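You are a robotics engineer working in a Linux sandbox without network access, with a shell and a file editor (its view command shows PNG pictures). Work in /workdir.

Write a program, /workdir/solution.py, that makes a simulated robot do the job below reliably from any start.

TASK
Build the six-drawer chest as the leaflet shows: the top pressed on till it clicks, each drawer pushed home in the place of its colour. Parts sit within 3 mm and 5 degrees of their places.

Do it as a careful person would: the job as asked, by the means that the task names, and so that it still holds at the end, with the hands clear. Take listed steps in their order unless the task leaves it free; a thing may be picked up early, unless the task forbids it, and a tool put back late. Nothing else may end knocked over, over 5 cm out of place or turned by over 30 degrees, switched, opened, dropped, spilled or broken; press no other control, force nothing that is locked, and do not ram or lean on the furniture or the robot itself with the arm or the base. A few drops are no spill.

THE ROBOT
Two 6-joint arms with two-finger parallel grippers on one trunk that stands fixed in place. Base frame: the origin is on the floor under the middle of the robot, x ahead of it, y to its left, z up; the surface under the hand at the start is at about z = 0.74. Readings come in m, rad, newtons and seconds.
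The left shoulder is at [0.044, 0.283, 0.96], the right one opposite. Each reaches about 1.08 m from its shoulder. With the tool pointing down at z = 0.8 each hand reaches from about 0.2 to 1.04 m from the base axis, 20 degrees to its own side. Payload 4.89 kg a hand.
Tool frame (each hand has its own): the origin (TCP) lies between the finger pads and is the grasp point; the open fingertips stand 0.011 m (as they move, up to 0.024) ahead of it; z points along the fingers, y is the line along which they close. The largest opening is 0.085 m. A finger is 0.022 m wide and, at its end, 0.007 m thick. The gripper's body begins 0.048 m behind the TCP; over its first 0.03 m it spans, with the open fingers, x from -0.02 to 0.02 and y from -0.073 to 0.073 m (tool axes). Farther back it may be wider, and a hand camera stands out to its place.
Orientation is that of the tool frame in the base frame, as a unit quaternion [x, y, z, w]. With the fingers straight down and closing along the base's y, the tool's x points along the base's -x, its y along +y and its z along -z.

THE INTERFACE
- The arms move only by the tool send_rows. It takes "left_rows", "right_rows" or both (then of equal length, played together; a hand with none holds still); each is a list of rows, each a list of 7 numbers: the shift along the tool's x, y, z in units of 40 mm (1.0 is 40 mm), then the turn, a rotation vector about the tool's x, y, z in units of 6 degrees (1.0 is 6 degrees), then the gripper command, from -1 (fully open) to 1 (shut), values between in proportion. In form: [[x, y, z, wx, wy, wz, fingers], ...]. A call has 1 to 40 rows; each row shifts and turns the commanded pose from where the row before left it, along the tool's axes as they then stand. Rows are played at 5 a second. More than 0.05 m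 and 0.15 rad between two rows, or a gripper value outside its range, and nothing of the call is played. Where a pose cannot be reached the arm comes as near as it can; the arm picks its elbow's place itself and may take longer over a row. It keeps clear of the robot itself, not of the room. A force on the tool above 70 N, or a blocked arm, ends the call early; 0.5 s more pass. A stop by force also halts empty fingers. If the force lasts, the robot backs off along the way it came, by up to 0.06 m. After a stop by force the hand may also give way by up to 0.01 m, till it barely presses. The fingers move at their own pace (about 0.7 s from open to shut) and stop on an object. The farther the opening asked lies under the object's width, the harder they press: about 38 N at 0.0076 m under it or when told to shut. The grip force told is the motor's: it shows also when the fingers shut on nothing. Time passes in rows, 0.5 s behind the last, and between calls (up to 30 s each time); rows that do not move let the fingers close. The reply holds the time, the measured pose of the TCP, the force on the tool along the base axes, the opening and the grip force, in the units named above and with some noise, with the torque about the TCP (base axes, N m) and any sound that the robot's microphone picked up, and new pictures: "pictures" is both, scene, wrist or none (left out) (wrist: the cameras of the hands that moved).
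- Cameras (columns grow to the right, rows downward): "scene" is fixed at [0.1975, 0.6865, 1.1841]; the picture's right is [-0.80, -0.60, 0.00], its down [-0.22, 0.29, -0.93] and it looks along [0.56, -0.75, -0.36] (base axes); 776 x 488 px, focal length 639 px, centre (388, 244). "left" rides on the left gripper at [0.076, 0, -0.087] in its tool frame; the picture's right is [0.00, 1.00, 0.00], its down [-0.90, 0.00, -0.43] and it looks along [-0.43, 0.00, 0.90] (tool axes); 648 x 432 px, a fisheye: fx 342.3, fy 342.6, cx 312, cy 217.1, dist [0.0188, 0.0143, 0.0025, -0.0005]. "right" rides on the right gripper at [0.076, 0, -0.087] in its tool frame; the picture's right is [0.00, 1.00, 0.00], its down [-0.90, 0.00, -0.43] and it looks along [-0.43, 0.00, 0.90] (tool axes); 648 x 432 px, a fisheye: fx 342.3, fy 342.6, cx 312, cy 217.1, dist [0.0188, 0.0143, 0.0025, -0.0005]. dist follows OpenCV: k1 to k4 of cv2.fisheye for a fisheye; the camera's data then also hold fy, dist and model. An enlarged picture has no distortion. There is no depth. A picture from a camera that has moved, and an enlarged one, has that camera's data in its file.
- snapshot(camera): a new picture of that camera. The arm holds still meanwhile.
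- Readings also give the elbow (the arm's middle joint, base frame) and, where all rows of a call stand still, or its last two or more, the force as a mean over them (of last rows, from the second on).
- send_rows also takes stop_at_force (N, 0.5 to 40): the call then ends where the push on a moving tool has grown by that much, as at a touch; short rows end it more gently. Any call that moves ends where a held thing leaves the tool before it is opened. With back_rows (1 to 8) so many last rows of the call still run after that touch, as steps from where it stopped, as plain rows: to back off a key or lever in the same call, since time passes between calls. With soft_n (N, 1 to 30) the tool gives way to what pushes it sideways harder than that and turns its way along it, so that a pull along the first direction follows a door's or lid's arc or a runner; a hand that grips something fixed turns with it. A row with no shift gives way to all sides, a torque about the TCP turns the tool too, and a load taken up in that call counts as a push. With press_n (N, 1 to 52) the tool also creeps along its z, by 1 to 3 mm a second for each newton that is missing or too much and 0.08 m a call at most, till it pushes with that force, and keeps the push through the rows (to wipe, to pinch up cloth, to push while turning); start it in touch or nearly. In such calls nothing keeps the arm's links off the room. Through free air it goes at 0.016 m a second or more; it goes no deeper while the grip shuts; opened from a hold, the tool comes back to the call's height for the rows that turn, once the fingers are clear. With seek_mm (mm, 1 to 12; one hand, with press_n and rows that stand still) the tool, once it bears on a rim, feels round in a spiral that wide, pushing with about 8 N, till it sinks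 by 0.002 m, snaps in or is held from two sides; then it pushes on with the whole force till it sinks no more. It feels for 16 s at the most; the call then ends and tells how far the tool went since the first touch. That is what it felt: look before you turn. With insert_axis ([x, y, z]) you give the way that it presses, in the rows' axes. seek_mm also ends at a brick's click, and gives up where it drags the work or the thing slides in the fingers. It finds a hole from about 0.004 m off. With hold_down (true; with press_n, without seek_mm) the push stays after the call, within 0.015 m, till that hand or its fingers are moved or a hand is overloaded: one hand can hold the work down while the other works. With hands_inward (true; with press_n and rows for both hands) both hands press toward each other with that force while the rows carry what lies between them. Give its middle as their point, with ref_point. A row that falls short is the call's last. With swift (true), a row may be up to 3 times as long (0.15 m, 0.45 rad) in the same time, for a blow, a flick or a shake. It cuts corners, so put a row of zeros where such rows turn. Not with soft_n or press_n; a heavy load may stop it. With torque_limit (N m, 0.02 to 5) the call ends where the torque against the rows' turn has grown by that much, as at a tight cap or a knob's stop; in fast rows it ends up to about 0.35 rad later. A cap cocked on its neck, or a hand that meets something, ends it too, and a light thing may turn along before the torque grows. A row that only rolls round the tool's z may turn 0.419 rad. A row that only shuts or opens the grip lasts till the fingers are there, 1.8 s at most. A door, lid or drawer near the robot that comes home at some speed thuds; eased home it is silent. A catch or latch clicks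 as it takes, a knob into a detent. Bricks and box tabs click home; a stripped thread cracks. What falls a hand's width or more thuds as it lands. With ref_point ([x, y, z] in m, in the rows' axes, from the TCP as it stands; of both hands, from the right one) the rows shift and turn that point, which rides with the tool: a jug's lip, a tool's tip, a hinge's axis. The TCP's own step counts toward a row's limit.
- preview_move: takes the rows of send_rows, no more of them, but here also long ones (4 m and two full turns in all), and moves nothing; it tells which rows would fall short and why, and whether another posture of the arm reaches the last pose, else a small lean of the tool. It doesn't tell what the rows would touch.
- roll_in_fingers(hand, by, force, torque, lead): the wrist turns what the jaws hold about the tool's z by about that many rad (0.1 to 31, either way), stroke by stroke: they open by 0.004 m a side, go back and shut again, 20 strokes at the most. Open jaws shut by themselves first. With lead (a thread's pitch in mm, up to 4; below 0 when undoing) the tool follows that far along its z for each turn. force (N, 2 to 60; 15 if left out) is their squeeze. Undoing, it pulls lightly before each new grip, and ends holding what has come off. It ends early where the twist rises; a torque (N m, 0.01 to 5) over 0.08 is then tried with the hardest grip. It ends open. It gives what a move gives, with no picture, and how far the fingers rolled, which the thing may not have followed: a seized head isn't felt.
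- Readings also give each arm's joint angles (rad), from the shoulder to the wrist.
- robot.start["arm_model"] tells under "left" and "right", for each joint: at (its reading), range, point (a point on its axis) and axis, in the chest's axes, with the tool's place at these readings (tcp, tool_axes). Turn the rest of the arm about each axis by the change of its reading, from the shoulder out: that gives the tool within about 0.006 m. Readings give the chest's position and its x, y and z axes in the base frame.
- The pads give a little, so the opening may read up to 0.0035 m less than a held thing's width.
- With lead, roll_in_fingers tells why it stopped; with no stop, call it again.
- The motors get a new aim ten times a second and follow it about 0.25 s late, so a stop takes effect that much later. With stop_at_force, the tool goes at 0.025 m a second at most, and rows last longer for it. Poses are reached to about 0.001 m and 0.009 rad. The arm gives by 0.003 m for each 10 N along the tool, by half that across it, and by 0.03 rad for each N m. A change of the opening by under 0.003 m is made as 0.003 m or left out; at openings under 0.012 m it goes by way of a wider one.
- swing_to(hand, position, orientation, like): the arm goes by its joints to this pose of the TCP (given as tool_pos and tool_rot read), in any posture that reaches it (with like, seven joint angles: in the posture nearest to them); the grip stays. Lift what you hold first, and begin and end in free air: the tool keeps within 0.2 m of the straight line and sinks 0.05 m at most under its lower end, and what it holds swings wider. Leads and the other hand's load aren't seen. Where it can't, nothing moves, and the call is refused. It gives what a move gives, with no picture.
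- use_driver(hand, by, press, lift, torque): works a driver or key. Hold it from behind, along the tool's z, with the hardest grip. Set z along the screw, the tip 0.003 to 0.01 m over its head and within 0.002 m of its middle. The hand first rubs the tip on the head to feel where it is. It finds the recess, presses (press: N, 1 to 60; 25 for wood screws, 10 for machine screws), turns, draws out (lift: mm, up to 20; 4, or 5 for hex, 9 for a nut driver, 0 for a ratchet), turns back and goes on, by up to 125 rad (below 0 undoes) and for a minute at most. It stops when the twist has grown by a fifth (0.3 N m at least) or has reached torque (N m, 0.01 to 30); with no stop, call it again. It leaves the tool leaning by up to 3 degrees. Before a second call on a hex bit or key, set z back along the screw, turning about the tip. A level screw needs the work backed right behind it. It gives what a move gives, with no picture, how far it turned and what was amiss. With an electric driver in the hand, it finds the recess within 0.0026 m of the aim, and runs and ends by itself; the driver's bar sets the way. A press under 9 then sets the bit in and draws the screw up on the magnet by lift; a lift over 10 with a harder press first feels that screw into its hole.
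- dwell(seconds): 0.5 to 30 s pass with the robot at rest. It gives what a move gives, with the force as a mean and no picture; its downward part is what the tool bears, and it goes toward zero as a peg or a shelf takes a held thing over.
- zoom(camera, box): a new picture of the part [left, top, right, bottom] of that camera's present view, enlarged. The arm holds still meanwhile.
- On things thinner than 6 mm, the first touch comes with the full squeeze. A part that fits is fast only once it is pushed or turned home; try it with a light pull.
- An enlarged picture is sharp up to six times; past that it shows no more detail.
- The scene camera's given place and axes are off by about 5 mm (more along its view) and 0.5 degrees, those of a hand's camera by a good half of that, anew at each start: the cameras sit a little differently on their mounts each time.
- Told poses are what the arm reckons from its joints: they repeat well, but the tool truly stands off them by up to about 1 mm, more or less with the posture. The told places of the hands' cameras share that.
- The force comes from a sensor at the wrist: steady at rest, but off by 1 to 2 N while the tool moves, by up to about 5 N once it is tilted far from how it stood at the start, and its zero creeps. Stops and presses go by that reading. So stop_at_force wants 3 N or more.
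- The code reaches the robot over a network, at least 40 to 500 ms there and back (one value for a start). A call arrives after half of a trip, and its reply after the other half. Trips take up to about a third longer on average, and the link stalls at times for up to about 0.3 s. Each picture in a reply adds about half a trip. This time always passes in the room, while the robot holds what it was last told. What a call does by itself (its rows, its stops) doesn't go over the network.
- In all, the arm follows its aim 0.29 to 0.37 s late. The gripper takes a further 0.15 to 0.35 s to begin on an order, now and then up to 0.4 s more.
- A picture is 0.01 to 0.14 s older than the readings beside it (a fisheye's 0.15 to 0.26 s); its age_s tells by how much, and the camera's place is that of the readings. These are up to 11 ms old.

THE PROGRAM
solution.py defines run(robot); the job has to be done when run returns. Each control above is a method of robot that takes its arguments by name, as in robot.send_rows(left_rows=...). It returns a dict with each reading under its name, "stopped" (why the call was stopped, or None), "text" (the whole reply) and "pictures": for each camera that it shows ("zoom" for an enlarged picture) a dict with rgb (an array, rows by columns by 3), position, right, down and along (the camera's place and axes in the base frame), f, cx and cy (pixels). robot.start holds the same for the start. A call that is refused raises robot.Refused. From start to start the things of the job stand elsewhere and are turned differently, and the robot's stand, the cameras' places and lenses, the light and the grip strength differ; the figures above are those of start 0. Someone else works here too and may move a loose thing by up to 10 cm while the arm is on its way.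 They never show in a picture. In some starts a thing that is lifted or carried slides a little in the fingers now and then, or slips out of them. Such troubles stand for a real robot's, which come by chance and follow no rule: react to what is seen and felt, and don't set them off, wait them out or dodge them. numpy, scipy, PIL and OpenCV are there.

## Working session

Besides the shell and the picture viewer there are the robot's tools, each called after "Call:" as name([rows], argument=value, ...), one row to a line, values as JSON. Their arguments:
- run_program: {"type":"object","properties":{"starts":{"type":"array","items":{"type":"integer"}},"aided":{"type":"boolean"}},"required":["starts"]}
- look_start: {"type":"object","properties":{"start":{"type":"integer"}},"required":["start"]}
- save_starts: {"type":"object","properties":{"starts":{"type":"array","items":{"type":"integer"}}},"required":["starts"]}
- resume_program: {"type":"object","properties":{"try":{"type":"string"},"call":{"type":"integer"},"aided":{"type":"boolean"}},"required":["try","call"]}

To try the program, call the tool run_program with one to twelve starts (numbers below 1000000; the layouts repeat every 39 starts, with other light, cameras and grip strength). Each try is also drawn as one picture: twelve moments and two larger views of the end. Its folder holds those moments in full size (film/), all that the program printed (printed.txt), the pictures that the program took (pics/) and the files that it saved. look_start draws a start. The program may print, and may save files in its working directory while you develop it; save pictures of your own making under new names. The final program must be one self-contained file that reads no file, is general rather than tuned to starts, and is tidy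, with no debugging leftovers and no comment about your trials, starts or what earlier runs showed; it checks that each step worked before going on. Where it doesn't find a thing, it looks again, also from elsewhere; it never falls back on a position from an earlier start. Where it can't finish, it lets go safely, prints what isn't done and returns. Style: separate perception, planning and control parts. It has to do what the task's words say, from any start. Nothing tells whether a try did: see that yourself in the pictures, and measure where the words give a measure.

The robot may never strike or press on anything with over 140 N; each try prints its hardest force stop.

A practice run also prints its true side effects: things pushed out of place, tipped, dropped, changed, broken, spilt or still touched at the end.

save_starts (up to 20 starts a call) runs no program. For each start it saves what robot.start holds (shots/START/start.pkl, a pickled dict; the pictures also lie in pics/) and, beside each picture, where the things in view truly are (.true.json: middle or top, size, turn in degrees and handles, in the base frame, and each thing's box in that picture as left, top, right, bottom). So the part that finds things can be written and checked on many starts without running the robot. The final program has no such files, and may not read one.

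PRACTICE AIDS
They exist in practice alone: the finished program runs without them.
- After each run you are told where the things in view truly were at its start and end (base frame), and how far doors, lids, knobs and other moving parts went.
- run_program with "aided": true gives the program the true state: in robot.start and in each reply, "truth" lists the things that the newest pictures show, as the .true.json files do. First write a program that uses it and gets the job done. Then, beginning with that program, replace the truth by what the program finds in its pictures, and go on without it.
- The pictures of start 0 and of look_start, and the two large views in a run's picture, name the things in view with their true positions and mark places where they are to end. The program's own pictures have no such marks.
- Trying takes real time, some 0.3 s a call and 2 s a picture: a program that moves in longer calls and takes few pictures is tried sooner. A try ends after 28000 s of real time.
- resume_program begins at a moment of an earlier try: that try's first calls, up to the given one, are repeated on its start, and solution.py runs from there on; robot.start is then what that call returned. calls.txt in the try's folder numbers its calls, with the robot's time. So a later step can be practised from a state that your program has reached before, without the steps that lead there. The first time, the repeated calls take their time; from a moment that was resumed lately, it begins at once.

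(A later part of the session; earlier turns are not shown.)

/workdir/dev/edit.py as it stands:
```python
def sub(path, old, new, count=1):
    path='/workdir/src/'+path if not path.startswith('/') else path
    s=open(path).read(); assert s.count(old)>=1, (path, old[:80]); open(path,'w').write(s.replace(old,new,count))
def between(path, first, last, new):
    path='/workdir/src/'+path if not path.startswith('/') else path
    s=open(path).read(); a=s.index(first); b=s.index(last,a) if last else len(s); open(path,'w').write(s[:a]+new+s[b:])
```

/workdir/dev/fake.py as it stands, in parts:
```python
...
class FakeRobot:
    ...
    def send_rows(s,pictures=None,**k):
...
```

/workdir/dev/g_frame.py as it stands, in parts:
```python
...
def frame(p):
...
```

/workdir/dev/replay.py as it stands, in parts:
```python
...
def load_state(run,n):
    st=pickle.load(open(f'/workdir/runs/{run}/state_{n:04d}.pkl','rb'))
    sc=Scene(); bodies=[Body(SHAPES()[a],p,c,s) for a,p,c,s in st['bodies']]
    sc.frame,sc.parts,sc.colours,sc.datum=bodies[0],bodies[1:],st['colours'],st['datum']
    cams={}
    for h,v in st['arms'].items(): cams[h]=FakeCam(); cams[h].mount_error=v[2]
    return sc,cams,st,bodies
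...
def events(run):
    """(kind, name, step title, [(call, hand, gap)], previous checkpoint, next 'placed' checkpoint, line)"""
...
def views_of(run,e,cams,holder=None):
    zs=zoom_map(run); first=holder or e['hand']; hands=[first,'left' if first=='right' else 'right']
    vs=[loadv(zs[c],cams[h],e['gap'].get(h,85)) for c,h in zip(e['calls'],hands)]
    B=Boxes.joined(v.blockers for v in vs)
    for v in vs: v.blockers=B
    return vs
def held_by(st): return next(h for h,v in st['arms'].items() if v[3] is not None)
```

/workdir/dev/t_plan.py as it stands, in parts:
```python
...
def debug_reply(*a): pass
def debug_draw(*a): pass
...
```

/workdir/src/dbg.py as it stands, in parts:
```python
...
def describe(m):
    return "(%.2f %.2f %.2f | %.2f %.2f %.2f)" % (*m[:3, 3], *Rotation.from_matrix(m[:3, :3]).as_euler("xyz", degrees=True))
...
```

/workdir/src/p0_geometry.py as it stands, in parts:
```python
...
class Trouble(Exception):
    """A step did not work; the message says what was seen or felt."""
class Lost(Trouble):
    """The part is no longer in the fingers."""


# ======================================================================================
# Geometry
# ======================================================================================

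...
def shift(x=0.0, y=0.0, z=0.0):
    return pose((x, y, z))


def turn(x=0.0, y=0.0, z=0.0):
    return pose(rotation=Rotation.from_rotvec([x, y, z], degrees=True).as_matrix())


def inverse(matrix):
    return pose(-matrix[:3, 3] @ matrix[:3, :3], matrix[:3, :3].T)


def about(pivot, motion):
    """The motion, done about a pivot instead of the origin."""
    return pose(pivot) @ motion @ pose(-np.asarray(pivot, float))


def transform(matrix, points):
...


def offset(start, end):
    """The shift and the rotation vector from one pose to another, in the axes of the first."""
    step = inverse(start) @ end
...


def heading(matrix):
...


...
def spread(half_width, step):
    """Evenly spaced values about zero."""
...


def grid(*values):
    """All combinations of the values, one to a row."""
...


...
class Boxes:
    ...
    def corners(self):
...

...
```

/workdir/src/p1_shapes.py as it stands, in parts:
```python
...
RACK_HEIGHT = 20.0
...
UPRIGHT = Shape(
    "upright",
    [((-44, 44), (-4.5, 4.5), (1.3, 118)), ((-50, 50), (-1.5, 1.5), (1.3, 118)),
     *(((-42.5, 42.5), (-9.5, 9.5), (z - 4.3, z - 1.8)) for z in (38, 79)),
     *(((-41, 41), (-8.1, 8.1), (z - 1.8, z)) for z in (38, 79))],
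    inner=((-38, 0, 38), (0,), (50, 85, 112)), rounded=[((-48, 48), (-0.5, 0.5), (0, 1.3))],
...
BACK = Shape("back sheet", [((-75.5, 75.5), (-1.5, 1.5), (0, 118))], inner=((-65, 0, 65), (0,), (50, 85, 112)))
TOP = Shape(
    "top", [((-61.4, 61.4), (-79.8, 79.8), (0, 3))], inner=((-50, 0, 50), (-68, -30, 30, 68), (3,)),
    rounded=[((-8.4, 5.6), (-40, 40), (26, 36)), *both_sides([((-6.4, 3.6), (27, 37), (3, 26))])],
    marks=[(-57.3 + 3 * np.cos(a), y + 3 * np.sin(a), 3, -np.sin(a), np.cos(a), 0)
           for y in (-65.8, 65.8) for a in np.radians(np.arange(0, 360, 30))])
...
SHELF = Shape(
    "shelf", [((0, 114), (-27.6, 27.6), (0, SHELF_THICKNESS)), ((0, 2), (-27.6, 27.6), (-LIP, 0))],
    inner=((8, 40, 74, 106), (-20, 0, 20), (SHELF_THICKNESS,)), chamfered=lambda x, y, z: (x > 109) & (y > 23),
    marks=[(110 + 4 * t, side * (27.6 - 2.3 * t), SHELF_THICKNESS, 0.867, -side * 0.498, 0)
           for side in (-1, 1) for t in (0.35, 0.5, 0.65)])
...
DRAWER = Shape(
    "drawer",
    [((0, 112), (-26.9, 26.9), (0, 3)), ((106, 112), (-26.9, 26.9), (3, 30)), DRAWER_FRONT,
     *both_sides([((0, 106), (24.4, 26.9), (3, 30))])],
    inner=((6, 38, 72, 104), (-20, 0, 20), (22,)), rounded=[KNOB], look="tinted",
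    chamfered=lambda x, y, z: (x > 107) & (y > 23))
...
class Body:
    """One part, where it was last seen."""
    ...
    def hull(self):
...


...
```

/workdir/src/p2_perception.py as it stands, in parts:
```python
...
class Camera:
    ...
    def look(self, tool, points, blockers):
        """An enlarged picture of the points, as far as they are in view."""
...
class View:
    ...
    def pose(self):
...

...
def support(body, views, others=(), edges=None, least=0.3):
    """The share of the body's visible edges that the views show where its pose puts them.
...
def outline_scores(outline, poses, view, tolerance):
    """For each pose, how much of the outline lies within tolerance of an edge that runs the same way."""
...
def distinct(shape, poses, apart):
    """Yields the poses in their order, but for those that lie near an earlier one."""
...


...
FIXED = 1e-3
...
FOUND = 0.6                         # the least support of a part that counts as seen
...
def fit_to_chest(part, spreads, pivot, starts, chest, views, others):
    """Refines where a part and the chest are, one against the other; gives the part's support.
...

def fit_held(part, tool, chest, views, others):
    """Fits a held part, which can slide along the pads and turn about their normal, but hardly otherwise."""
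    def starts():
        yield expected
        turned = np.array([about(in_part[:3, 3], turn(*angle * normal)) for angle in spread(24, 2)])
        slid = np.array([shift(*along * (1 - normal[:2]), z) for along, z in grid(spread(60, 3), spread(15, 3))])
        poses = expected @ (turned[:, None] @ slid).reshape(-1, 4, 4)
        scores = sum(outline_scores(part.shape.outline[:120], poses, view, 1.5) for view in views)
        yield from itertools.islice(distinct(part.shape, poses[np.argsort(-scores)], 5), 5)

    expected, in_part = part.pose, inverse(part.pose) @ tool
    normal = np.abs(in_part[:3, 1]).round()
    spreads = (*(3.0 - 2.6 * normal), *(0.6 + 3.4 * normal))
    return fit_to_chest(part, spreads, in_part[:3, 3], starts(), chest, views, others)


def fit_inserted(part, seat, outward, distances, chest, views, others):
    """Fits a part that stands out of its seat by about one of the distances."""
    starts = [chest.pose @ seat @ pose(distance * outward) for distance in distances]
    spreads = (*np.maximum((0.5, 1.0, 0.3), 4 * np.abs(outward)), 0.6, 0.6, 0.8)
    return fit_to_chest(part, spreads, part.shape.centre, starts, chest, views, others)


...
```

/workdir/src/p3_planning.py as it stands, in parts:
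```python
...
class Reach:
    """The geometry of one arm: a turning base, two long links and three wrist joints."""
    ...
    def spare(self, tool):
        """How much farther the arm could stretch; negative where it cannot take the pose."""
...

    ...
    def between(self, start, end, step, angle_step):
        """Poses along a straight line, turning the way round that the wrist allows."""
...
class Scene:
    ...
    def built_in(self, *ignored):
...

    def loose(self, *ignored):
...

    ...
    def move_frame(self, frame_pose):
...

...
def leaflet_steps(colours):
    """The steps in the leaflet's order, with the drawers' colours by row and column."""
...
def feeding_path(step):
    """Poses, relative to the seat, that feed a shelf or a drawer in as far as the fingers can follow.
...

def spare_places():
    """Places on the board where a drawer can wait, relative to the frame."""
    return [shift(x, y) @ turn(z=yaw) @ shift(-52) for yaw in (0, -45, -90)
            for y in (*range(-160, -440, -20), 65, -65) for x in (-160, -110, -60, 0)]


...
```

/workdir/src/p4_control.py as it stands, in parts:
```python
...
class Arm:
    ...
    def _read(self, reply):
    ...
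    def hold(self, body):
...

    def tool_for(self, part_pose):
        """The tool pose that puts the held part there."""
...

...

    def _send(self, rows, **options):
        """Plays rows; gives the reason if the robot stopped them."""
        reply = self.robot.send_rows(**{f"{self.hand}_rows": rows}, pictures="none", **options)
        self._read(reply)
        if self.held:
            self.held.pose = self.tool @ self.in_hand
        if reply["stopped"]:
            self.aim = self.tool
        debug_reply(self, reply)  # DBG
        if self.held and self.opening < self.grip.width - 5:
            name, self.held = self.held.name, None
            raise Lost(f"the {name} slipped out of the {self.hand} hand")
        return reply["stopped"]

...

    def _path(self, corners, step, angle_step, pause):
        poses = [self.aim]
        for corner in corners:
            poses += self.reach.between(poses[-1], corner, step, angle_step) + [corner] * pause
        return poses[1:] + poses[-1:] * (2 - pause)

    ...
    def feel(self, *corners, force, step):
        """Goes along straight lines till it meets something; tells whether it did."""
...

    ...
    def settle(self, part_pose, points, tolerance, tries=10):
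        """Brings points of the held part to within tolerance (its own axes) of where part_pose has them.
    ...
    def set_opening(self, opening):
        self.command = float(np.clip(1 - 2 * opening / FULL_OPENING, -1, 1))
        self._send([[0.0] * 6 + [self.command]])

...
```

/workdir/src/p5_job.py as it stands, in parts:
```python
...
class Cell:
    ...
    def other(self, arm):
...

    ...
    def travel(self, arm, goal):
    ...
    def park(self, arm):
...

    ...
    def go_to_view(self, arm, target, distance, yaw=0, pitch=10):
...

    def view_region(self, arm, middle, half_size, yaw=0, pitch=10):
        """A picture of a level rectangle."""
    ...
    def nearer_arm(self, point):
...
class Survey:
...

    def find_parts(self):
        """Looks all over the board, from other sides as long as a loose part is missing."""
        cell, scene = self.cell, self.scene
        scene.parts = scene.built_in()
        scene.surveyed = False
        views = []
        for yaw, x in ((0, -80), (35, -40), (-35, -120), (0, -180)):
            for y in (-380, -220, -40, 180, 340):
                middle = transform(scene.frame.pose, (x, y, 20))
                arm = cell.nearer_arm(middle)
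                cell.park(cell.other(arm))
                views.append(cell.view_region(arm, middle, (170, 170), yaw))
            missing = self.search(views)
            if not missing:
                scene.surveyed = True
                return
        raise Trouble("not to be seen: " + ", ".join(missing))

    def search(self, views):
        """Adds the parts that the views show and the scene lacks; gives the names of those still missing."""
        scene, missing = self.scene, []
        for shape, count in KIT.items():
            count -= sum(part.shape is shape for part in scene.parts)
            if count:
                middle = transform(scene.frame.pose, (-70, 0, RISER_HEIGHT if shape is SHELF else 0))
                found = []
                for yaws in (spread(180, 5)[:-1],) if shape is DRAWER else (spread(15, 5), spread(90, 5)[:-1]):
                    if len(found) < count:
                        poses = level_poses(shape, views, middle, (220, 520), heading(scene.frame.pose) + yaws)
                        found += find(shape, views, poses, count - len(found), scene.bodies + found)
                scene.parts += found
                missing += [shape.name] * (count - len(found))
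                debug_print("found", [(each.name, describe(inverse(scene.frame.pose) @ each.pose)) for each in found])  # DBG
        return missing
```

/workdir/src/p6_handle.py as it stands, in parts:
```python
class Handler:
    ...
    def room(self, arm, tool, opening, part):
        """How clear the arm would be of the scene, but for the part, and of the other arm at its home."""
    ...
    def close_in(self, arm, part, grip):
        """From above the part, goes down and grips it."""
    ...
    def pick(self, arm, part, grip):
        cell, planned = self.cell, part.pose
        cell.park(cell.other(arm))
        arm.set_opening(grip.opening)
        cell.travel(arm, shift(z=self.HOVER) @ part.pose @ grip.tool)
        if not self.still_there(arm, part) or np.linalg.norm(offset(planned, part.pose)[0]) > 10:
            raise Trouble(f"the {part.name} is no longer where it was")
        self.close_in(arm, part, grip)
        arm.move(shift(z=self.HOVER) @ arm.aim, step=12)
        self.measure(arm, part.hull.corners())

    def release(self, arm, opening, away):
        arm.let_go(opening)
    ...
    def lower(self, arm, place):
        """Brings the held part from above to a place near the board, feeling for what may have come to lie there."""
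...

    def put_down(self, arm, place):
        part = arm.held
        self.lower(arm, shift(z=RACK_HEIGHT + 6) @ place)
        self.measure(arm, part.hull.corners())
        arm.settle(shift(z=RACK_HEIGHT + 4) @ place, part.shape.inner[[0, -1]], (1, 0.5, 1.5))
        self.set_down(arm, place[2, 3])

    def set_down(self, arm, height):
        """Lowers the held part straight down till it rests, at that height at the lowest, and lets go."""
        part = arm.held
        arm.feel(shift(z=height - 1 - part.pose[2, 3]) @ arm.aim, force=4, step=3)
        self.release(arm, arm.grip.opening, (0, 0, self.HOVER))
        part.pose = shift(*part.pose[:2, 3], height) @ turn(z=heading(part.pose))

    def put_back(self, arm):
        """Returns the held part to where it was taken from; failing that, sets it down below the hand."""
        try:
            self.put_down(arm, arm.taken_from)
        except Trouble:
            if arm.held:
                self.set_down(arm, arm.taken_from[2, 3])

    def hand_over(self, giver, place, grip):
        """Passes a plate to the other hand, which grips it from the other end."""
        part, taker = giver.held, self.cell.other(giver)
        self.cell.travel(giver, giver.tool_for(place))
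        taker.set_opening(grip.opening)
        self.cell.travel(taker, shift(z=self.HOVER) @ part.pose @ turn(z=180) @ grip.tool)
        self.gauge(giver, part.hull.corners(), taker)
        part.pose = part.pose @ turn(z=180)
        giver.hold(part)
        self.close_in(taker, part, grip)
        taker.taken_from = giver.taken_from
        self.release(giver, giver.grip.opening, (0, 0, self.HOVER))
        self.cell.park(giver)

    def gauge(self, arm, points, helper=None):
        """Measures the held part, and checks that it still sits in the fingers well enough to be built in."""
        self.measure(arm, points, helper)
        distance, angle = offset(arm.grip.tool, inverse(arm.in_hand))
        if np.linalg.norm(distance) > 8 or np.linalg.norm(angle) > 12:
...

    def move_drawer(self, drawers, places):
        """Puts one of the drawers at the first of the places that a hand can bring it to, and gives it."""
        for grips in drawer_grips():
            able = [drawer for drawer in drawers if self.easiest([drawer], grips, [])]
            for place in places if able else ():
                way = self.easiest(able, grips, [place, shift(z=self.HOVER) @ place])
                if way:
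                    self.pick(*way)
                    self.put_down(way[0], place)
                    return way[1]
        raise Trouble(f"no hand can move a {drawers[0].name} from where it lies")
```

```bash
cd /workdir; grep -n "left the tool" runs/014_start*/log.txt | cut -c1-60; f=$(grep -l "#439 t=847" runs/014_start*/log.txt); grep -B22 -A8 "#439 t=847" $f | cut -c1-200 | grep -v "eases"
```

```text
runs/014_start0/log.txt:665:[1167]     #439 t=847 right [674
runs/014_start3/log.txt:286:[ 584]     #199 t=422 left [671.
runs/014_start4/log.txt:66:[ 164]     #48 t=111 left [901.8 
[1125]     #425 t=821 right [622.9 -80.1 782.1] err [-0.1 -0.   0.1] [0.1 0.  0. ] F [-0.4  0.7  1.2] T [-0.12, -0.01, 0.0] gap 54.0 | 
[1127]     #426 t=823 right [622.5 -80.3 837.2] err [-0.5 -0.2  0.2] [0.1 0.  0. ] F [-0.8  0.6 -1. ] T [-0.14, -0.09, 0.0] gap 54.0 | 
[1129]     fits [0.92]
[1129]   gauge red drawer 0.92 moved (0.89 -0.31 -0.32 | 0.07 -0.01 0.19) frame (816.55 -70.35 752.20 | 0.00 0.00 -0.02)
[1129]         part in frame (-211.08 -10.24 54.63 | 0.04 -0.01 -0.15)
[1129] CHECKPOINT call 427 t=None fetched
[1133]     #428 t=826 right [640.  -37.1 889.8] err [-1.   0.  -0.9] [ 0.1  0.  -0.3] F [-0.4  0.3 -0.9] T [-0.04, -0.08, 0.01] gap 54.0 | 
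[1134]     #429 t=827 right [640.  -37.1 890.7] err [-1.  0.  0.] [ 0.1  0.  -0.3] F [-0.4  0.1 -0.8] T [-0.03, -0.07, 0.0] gap 54.0 | 
[1136]     fits [0.98]
[1136]   gauge red drawer 0.98 moved (-0.23 -0.04 0.08 | -0.03 -0.19 -0.06) frame (816.28 -70.40 752.19 | 0.00 0.00 -0.02)
[1136]         part in frame (-198.56 32.74 111.68 | -0.18 9.82 0.19)
[1139]     #431 t=829 right [655.  -36.9 889.9] err [-1.   0.2 -0.6] [ 0.1 -0.2 -0.3] F [-0.4  0.4 -0.6] T [-0.04, -0.03, 0.02] gap 54.0 | 
[1141]     #432 t=830 right [655.8 -37.6 890.6] err [-0.2 -0.5  0.1] [-0.2  0.2  0.4] F [-0.7  0.4 -0.6] T [-0.11, -0.08, 0.0] gap 54.0 | 
[1143]     #433 t=832 right [655.1 -37.2 890.6] err [-0.9 -0.1  0.1] [ 0.  -0.1 -0.1] F [-0.4  0.2 -0.6] T [-0.04, -0.03, 0.03] gap 54.0 | 
[1143]   settled after 3 [[-0.87, -0.16, -0.07], [-0.87, 0.06, 0.04]]
[1157]     #434 t=840 right [728.6 -37.1 874.2] err [-0.7  0.   0.5] [ 0.   0.1 -0.1] F [-0.8  0.4  0.8] T [-0.04, -0.16, 0.02] gap 54.0 | 
[1157]   slid False (-43.74 -0.04 1.70 | -0.06 0.06 0.12) [-0.81  0.35  0.76]
[1160]     #435 t=842 right [728.7 -37.  873.9] err [-0.6  0.1  1.1] [ 0.  -0.2 -0.1] F [-0.7  0.3  1.8] T [-0.03, -0.17, 0.02] gap 54.0 | 
[1162]     #436 t=843 right [728.6 -37.3 872.9] err [-0.7 -0.2  0.1] [ 0.  -0.2 -0.1] F [-0.6  0.2  0.7] T [-0.09, -0.04, 0.0] gap 67.9 | 
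[1163]     #437 t=845 right [674.2 -36.7 882.9] err [-0.1  0.4  0.1] [ 0.  -0.2 -0.1] F [-0.6  0.3  0.8] T [-0.09, 0.0, 0.0] gap 67.9 | 
[1165]     fits [1.0]
[1165]   seat red drawer 1.0 (-43.91 -0.18 1.58 | 0.02 -0.06 0.40) frame (816.21 -70.86 751.06 | 0.00 0.00 -0.31)
[1167]     #439 t=847 right [674.2 -36.7 882.9] err [0. 0. 0.] [0. 0. 0.] F [-0.4  0.4  0.8] T [-0.1, -0.01, -0.01] gap 0.0 | stopped in row 1 (right hand): the held thing left the tool; the commanded
[1170]     #440 t=848 right [649.5 -37.1 873. ] err [-0.1 -0.   0. ] [-0.   0.3  0.2] F [-0.3  0.7  1.2] T [-0.15, 0.08, -0.02] gap 0.0 | 
[1177]     #441 t=852 right [710.5 -36.8 872.3] err [-0.1  0.6 -0.7] [-0.   0.3  0.2] F [-0.9  0.9  1. ] T [-0.11, -0.03, 0.0] gap 0.0 | 
[1180]     #442 t=854 right [714.2 -38.  872.9] err [-0.1 -0.6 -0.1] [-0.   0.3  0.2] F [-1.3  0.9  1.1] T [-0.19, -0.03, -0.06] gap 0.0 | 
[1180]   pushed False [ 0.5 -0.6 -0.3] [-1.32  0.9   1.13]
[1182]     #443 t=856 right [658.4 -37.  873.1] err [-0.2  0.1  0.1] [-0.   0.1  0.2] F [-0.3  0.3  1.1] T [-0.07, 0.08, 0.03] gap 0.0 | 
[1183]     #444 t=858 right [658.4 -37.  873.1] err [-0.1  0.1  0.1] [-0.   0.1  0.1] F [-0.1  0.4  1.1] T [-0.06, 0.08, 0.04] gap 67.9 | 
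[1185]     fits [0.8]
[1185]   seat red drawer 0.8 (1.17 -1.05 1.49 | 0.09 0.82 0.57) frame (816.85 -70.40 751.70 | 0.00 0.00 -0.13)
```

```bash
cd /workdir; cat > dev/t_seat.py <<'E'
"""t_seat.py RUN...: replays the seat checks with the present model"""
exec(open('/workdir/dev/replay.py').read())
def debug_print(*a): pass
def reseat(sc):
    steps=leaflet_steps(sc.colours)
    for p in sc.built_in():
        p.seat=min((s for s in steps if s.shape is p.shape),key=lambda s:np.linalg.norm(s.seat[:3,3]-p.seat[:3,3])).seat
    sc.move_frame(sc.frame.pose); return {s.title:s for s in steps}
def cases(run,kinds):
    ev=[e for e in events(run) if e['kind']=='seat']
    for i,e in enumerate(ev):
        if not any(k in e['name'] for k in kinds): continue
        sc,cams,st,bodies=load_state(run,e['prev']); steps=reseat(sc); step=steps[e['title']]
        part=bodies[st['arms'][held_by(st)][3]]
        first=i==0 or ev[i-1]['title']!=e['title']
        yield e,sc,part,step,views_of(run,e,cams),first
if __name__=='__main__':
  for run in sys.argv[1:]:
    for e,sc,part,step,views,first in cases(run,('drawer','shelf')):
        if first: continue
        seat=sc.frame.pose@step.seat
        chest,seen=sc.chest(part),Body(part.shape,seat)
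        r=fit_inserted(seen,step.seat,step.outward,[0,*range(0,72,8)],chest,views,sc.loose(part))
        prof=[support(Body(part.shape,chest.pose@step.seat@shift(x,0,0)),views,[chest],least=0.08) for x in (-6,-4,-2,0,2,4,6)]
        print(run[-1],e['title'][4:].ljust(20),'%.2f'%r,describe(inverse(chest.pose@step.seat)@seen.pose),np.round(prof,2),'lum',int(views[0].rgb.mean()))
E
python3 dev/t_seat.py 014_start0 014_start2 014_start3
```

```text
0 lower left shelf     0.92 (1.34 -0.65 -0.62 | -0.00 -0.04 -0.15) [0.28 0.53 0.66 0.49 0.28 0.29 0.29] lum 79
0 lower right shelf    0.89 (-1.36 -0.85 0.03 | 0.03 0.11 0.11) [0.32 0.57 0.67 0.62 0.32 0.32 0.3 ] lum 84
0 upper left shelf     0.96 (2.15 -0.76 -0.19 | -0.03 0.04 0.30) [0.41 0.41 0.45 0.62 0.66 0.35 0.37] lum 82
0 upper right shelf    0.95 (1.86 -0.21 -0.28 | 0.03 -0.04 0.17) [0.58 0.57 0.65 0.91 0.84 0.63 0.6 ] lum 81
0 bottom left drawer   0.99 (-0.92 0.45 0.22 | 0.05 -0.21 -0.02) [0.74 0.85 0.55 0.84 0.5  0.02 0.  ] lum 77
0 bottom right drawer  0.86 (-2.65 -0.47 0.52 | -0.18 0.08 0.49) [0.52 0.77 0.65 0.86 0.62 0.   0.  ] lum 81
0 middle left drawer   0.98 (0.14 -0.77 0.02 | -0.02 -0.38 0.18) [0.69 0.65 0.58 0.72 0.54 0.   0.  ] lum 77
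0 middle right drawer  1.00 (-0.36 -0.38 0.09 | 0.04 -0.42 0.21) [0.82 0.8  0.71 0.85 0.54 0.   0.  ] lum 84
0 top left drawer      0.99 (-0.03 -1.39 -0.13 | -0.01 0.08 0.06) [0.47 0.45 0.39 0.5  0.29 0.1  0.11] lum 89
0 top right drawer     0.98 (-0.27 0.84 -0.15 | 0.06 0.08 0.09) [0.62 0.5  0.49 0.49 0.23 0.11 0.11] lum 87
0 top right drawer     0.98 (0.08 0.93 -0.16 | 0.06 0.08 -0.10) [0.6  0.49 0.44 0.55 0.27 0.1  0.12] lum 85
2 lower left shelf     0.91 (1.27 0.56 -0.63 | 0.03 -0.02 0.11) [0.71 0.72 0.84 0.58 0.52 0.52 0.52] lum 57
2 lower right shelf    0.88 (1.50 0.05 -0.63 | -0.03 -0.04 0.48) [0.49 0.52 0.64 0.39 0.33 0.32 0.29] lum 53
2 upper left shelf     0.95 (1.74 0.28 -0.25 | -0.05 -0.03 0.13) [0.42 0.4  0.65 0.73 0.69 0.46 0.43] lum 61
2 upper right shelf    0.86 (1.51 -0.33 -0.20 | -0.02 -0.04 0.11) [0.47 0.48 0.61 0.84 0.75 0.56 0.56] lum 65
2 bottom left drawer   0.93 (-2.72 0.43 0.57 | 0.17 -0.22 -0.33) [0.55 0.7  0.69 0.86 0.32 0.   0.  ] lum 68
2 bottom right drawer  0.89 (-2.69 0.21 0.75 | 0.05 -0.15 -0.16) [0.66 0.82 0.69 0.87 0.38 0.   0.02] lum 63
2 middle left drawer   1.00 (0.16 -0.14 0.08 | -0.05 -0.50 0.02) [0.69 0.58 0.78 0.99 0.67 0.   0.02] lum 71
2 middle right drawer  0.98 (-2.08 -0.07 0.17 | 0.06 -0.42 -0.01) [0.71 0.82 0.99 0.43 0.21 0.   0.  ] lum 60
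2 middle right drawer  0.99 (-0.05 0.01 0.19 | -0.01 -0.42 -0.01) [0.61 0.65 0.82 0.99 0.6  0.   0.02] lum 64
2 top left drawer      0.99 (-0.19 -0.11 -0.09 | -0.04 0.12 0.02) [0.78 0.68 0.83 0.96 0.53 0.38 0.34] lum 72
2 top right drawer     0.99 (-0.34 0.75 -0.12 | -0.00 0.11 0.19) [0.57 0.52 0.47 0.48 0.26 0.12 0.12] lum 90
3 lower left shelf     0.95 (1.77 -0.28 -0.75 | 0.03 -0.04 0.07) [0.36 0.48 0.61 0.31 0.3  0.26 0.26] lum 70
3 lower right shelf    0.97 (0.95 0.62 -0.77 | -0.03 -0.04 0.17) [0.7  0.79 0.82 0.53 0.51 0.52 0.53] lum 71
3 upper left shelf     0.97 (2.15 0.36 -0.24 | 0.01 -0.05 -0.11) [0.4  0.41 0.54 0.73 0.75 0.54 0.52] lum 71
3 upper right shelf    0.96 (2.54 -0.12 -0.32 | -0.06 -0.05 0.02) [0.6  0.58 0.71 0.91 0.95 0.72 0.71] lum 65
3 bottom left drawer   0.92 (-0.18 0.54 0.03 | 0.03 -0.04 -0.35) [0.77 0.81 0.6  0.78 0.5  0.03 0.05] lum 84
3 bottom right drawer  0.91 (-0.84 0.56 0.20 | 0.05 -0.12 -0.37) [0.63 0.78 0.62 0.82 0.5  0.   0.02] lum 80
3 bottom right drawer  0.94 (-7.55 0.37 2.22 | -0.03 1.28 -0.21) [0.7  0.77 0.63 0.79 0.49 0.   0.02] lum 87
3 bottom right drawer  0.94 (-1.15 0.56 0.20 | 0.00 -0.05 -0.31) [0.82 0.71 0.74 0.84 0.51 0.03 0.03] lum 81
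```

```bash
cd /workdir; cp -r src /tmp/src_bak_1300; cat dev/t_plan.py dev/fake.py dev/plan_all.sh; cat > /tmp/e.py <<'E'
exec(open('/workdir/dev/edit.py').read())
sub('p0_geometry.py','''    """The part is no longer in the fingers."""
''','''    """The part is no longer in the fingers."""

    def __init__(self, part, hand):
        super().__init__(f"the {part.name} slipped out of the {hand} hand")
        self.part = part
''')
# ---- perception
between('p2_perception.py','def fit_held(','def fit_inserted(','''def fit_held(part, tool, chest, views, others):
    """Fits a held part, which can slide along the pads and turn about their normal, but hardly otherwise.

    The holding hand's own camera has the back sheet edge-on, and alone tells nothing of such a slide.
    """
    def starts():
        yield expected
        turned = np.array([about(in_part[:3, 3], turn(*angle * normal)) for angle in spread(30, 2)])
        slid = np.array([shift(*along * (1 - normal[:2]), z) for along, z in grid(spread(60, 3), spread(15, 3))])
        poses = expected @ (turned[:, None] @ slid).reshape(-1, 4, 4)
        scores = sum(outline_scores(part.shape.outline[:120], poses, view, 1.5) for view in views)
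        yield from itertools.islice(distinct(part.shape, poses[np.argsort(-scores)], 5), 5)

    expected, in_part = part.pose, inverse(part.pose) @ tool
    normal = np.abs(in_part[:3, 1]).round()
    edge_on = part.shape is BACK and len(views) == 1
    slide, twist = (FIXED, FIXED) if edge_on else (3.0, 4.0)
    spreads = (*np.where(normal, 0.4, slide), *np.where(normal, twist, 0.6))
    return fit_to_chest(part, spreads, in_part[:3, 3], [expected] if edge_on else starts(), chest, views, others)


''')
# ---- planning
sub('p3_planning.py','''def spare_places():''','''def way_in(step):
    """Poses, relative to the seat, through which a hand has to be able to carry the step's part."""
    if step.shape in (SHELF, DRAWER):
        return feeding_path(step)
    return [shift(z=z) for z in {UPRIGHT: (0, 134), BACK: (40, 134), TOP: (0, 25)}[step.shape]]


def spare_places():''')
# ---- control
between('p4_control.py','    def _send(','    def _path(','''    def _send(self, rows, aim, **options):
        """Plays rows that end at aim; gives the reason if the robot stopped them."""
        try:
            reply = self.robot.send_rows(**{f"{self.hand}_rows": rows}, pictures="none", **options)
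        except self.robot.Refused as refusal:
            raise Trouble(f"a move of the {self.hand} arm was refused: {refusal}") from refusal
        self._read(reply)
        self.aim = self.tool if reply["stopped"] else aim
        debug_reply(self, reply)  # DBG
        if self.held:
            self.held.pose = self.tool @ self.in_hand
            too_thin_to_tell = self.grip.width < 7
            if "left the tool" in reply["text"] if too_thin_to_tell else self.opening < self.grip.width - 5:
                part, self.held = self.held, None
                raise Lost(part, self.hand)
        return reply["stopped"]

    def _play(self, poses, **options):
        for start in range(0, len(poses), 40):
            tools = [self.aim, *poses[start:start + 40]]
            steps = np.array([np.concatenate(offset(*pair)) for pair in zip(tools, tools[1:])])
            steps = np.where(np.abs(steps) < 1e-6, 0, steps / (40, 40, 40, 6, 6, 6))
            stopped = self._send([[*step, self.command] for step in steps.tolist()], tools[-1], **options)
            if stopped:
                return stopped
        return None

''')
sub('p4_control.py','self._send([[0.0] * 6 + [self.command]])','self._send([[0.0] * 6 + [self.command]], self.aim)')
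# ---- survey
between('p5_job.py','    def find_parts(self):','    def search(','''    def find_parts(self):
        """Looks all over the board, from other sides as long as a loose part is missing."""
        cell, scene = self.cell, self.scene
        scene.parts = scene.built_in()
        scene.surveyed = False
        views = []
        for yaw, x in ((0, -80), (35, -40), (-35, -120), (0, -180)):
            for y in (-380, -220, -40, 180, 340):
                middle = transform(scene.frame.pose, (x, y, 20))
                arm = cell.nearer_arm(middle)
                cell.park(cell.other(arm))
                views.append(cell.view_region(arm, middle, (170, 170), yaw))
            missing = self.search(views)
            if not missing:
                break
            print("Not seen so far:", ", ".join(missing))
        scene.surveyed = True

''')
# ---- handler
sub('p6_handle.py','''        self.measure(arm, part.hull.corners())

    def release(''','''        self.gauge(arm, part.hull.corners())

    def release(''')
between('p6_handle.py','    def put_down(','    def move_drawer(','''    def put_down(self, arm, place):
        part = arm.held
        self.lower(arm, shift(z=RACK_HEIGHT + 6) @ place)
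        self.measure(arm, part.hull.corners())
        arm.settle(shift(z=RACK_HEIGHT + 4) @ place, part.shape.inner[[0, -1]], (1, 0.5, 1.5))
        self.set_down(arm, place[2, 3])

    def set_down(self, arm, height):
        """Lowers the held part straight down till it rests, at that height at the lowest, and lets go."""
        part = arm.held
        arm.feel(shift(z=height - 1 - part.pose[2, 3]) @ arm.aim, force=4, step=3)
        self.release(arm, arm.grip.opening, (0, 0, self.HOVER))
        part.pose = shift(*part.pose[:2, 3], height) @ turn(z=heading(part.pose))

    def put_back(self, arm):
        """Returns the held part to where it was taken from, through the other hand if it came that way."""
        if arm.held.shape is BACK and arm.reach.spare(arm.tool_for(shift(z=self.HOVER) @ arm.taken_from)) < 0:
            arm = self.hand_over(arm, RACK_GRIP)
        self.put_down(arm, arm.taken_from)

    def hand_over(self, giver, grip):
        """Passes the back sheet to the other hand, which grips it from the other end; gives that hand."""
        cell, part, taker = self.cell, giver.held, self.cell.other(giver)
        meeting = shift(650, 0, self.scene.board_height + 150) @ turn(z=-90 * giver.side)
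        cell.travel(giver, giver.tool_for(meeting))
        taker.set_opening(grip.opening)
        cell.go_to_view(taker, part.centre, 300, 30 * giver.side, 40)
        self.gauge(giver, part.hull.corners(), taker)
        cell.travel(giver, giver.tool_for(meeting))
        cell.travel(taker, shift(z=self.HOVER) @ part.pose @ turn(z=180) @ grip.tool)
        self.close_in(taker, part, grip, turn(z=180))
        taker.taken_from = giver.taken_from
        self.release(giver, giver.grip.opening, (0, 0, self.HOVER))
        cell.park(giver)
        return taker

    def gauge(self, arm, points, helper=None, places=()):
        """Measures the held part, and checks that, as it sits in the fingers, it can be brought to the places."""
        part = arm.held
        if not self.measure(arm, points, helper):
            raise Trouble(f"the {part.name} is not seen where the fingers should have it")
        for tool in map(arm.tool_for, places):
            if arm.reach.spare(tool) < -Reach.SLACK / 2 or self.room(arm, tool, arm.opening, part) < 0:
                raise Trouble(f"the {part.name} sits askew in the fingers")

    def measure(self, arm, points, helper=None):
        """Measures the held part against the chest, in pictures of the given points; tells whether it was seen."""
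        part, scene, chest = arm.held, self.scene, self.scene.chest()
        views = [self.cell.look(each, points) for each in (arm, helper) if each]
        seen = Body(part.shape, part.pose)
        rating = fit_held(seen, arm.tool, chest, views, scene.loose(part))
        debug_print("  gauge", part.name, round(rating, 2), "moved", describe(inverse(part.pose) @ seen.pose), "frame", describe(chest.pose))  # DBG
        debug_print("        part in frame", describe(inverse(chest.pose) @ seen.pose))  # DBG
        debug_draw("gauge " + part.name, views, [seen, chest], scene.loose(part))  # DBG
        if rating >= FOUND:
            scene.move_frame(chest.pose)
            part.pose = seen.pose
            arm.hold(part)
        return rating >= FOUND

''')
sub('p6_handle.py','''        self.close_in(taker, part, grip, turn(z=180))
''','''        part.pose = part.pose @ turn(z=180)
        giver.hold(part)
        self.close_in(taker, part, grip)
''')
E
python3 /tmp/e.py
```

```text
"""dry run of the build on true scenes, with a kinematic robot and no pictures"""
exec(open('/workdir/dev/fake.py').read())
import traceback
def debug_reply(*a): pass
def debug_draw(*a): pass
def checkpoint(*a): pass
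LOG=[]; STOP_AT_TROUBLE=True
def debug_print(*a): LOG.append(' '.join(map(str,a)))
Handler.still_there=lambda s,a,p: True
Handler.measure=lambda s,*a,**k: None
Builder.standing_out=lambda s,arm,part,step: 0 if part.shape is BACK else float(offset(s.at(step.seat),part.pose)[0]@step.outward)
Arm.press=lambda s,*a,**k: True
def grasp(self,part,grip):
    self.command=1-2*grip.width/FULL_OPENING; self.set_opening(grip.width); self.grip=grip; self.taken_from=part.pose; self.hold(part)
Arm.grasp=grasp
_md=Handler.move_drawer
def md(s,*a):
    p=_md(s,*a); NOTE.append('moved(%.0f,%.0f)'%tuple((p.centre-s.scene.frame.pose[:3,3])[:2])); return p
Handler.move_drawer=md
_dt=detour
def detour(*a,**k):
    r=_dt(*a,**k); NOTE.append('detour%s'%(r and len(r))); return r
def dry(start, change=None):
    global NOTE
    t=time.time(); r=FakeRobot(start); cell=Cell(r); sc=true_scene(start); NOTE=[]
    if sc.frame is None: sc.frame=Body(FRAME,pose(np.mean([p.pose[:3,3] for p in sc.parts if p.shape is UPRIGHT],0)-(34,222,0)))
    sc.colours=[['yellow','blue'],['blue','red'],['red','yellow']]; sc.surveyed=True; sc.datum=sc.frame.pose
    sc.leaflet=Boxes.spanning([((-25,200),(-190,190),(-50,220))]).at(sc.frame.pose@shift(200,-245,26))
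    sc.stands=Boxes.joined([Boxes.spanning([span]).at(part.pose) for part in sc.parts for span in STANDS.get(part.shape, ())])
    if change: change(sc)
    cell.scene=sc; b=Builder(cell,None)
    try:
        for step in leaflet_steps(sc.colours):
            LOG.clear(); b.carry_out(step)
        for a in cell.arms.values(): cell.park(a)
        print(start,len(sc.parts),'ok',round(r.t),'s',round(time.time()-t),NOTE,flush=True); return True
    except Trouble as e:
        print(start,len(sc.parts),'FAIL',step.title,e,NOTE,[l for l in LOG if 'ease' in l][:3],flush=True)
if __name__=='__main__' and 'NO_MAIN' not in globals():
    for start in map(int,sys.argv[1:] or range(20)): dry(start)
"""a kinematic stand-in for the robot, for checking plans offline"""
exec(open('/workdir/dev/lib.py').read())
class FakeRobot:
    class Refused(Exception): pass
    def __init__(s, start):
        s.start=pickle.load(open(f'/workdir/shots/{start}/start.pkl','rb')); s.n=0; s.t=0; s.last=s.start
        s.T={h:pose(1000*np.array(s.start[h+'_tool_pos']),Rotation.from_quat(s.start[h+'_tool_rot']).as_matrix()) for h in('left','right')}; s.g={'left':-1,'right':-1}
    def snapshot(s,camera): return s.start
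    def send_rows(s,pictures=None,**k):
        s.n+=1
        for h in s.T:
            for r in k.get(h+'_rows',[]):
                assert np.linalg.norm(r[:3])*40<=50 and np.linalg.norm(r[3:6])*6<=8.59, r
                s.T[h]=s.T[h]@pose(np.array(r[:3])*40)@turn(*np.array(r[3:6])*6); s.g[h]=r[6]; s.t+=.2
        s.t+=.7; o=dict(stopped=None,text='time:',time=s.t)
        for h,T in s.T.items(): o.update({h+'_tool_pos':T[:3,3]/1000,h+'_tool_rot':Rotation.from_matrix(T[:3,:3]).as_quat(),h+'_ft_force':[0,0,0],h+'_ft_torque':[0,0,0],h+'_finger_gap':.0426*(1-s.g[h])})
        return o
def true_scene(start):
    th={}
    for t in json.load(open(f'/workdir/shots/{start}/pics/000_scene.true.json'))['things']: th[tuple(t['centre'])]=t
    for c in('left','right'):
        for t in json.load(open(f'/workdir/shots/{start}/pics/000_{c}.true.json'))['things']: th[tuple(t['centre'])]=t
    sc=Scene()
    for t in th.values():
        n=t['name']; x,y,_=np.array(t['centre'])*1000; yaw=t['yaw']
        T=shift(x,y,752)@turn(z=yaw+90)
        if 'frame' in n: sc.frame=Body(FRAME,T)
        elif 'upright' in n: sc.parts.append(Body(UPRIGHT,T))
        elif 'back' in n: sc.parts.append(Body(BACK,T@turn(z=-90)))
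        elif 'shelf' in n: sc.parts.append(Body(SHELF,T@shift(-57,0,12)))
        elif 'top' in n: sc.parts.append(Body(TOP,T))
        elif 'drawer' in n: sc.parts.append(Body(DRAWER,T@shift(-47,0,0),n.split()[1]))
    return sc
cd /workdir; (python3 dev/t_plan.py 0 1 2 3 4 5 6 7 8 9 > /tmp/a.txt 2>&1 & python3 dev/t_plan.py 10 11 12 13 14 15 16 17 18 19 > /tmp/b.txt 2>&1; wait); cat /tmp/a.txt /tmp/b.txt | cut -c1-260
```

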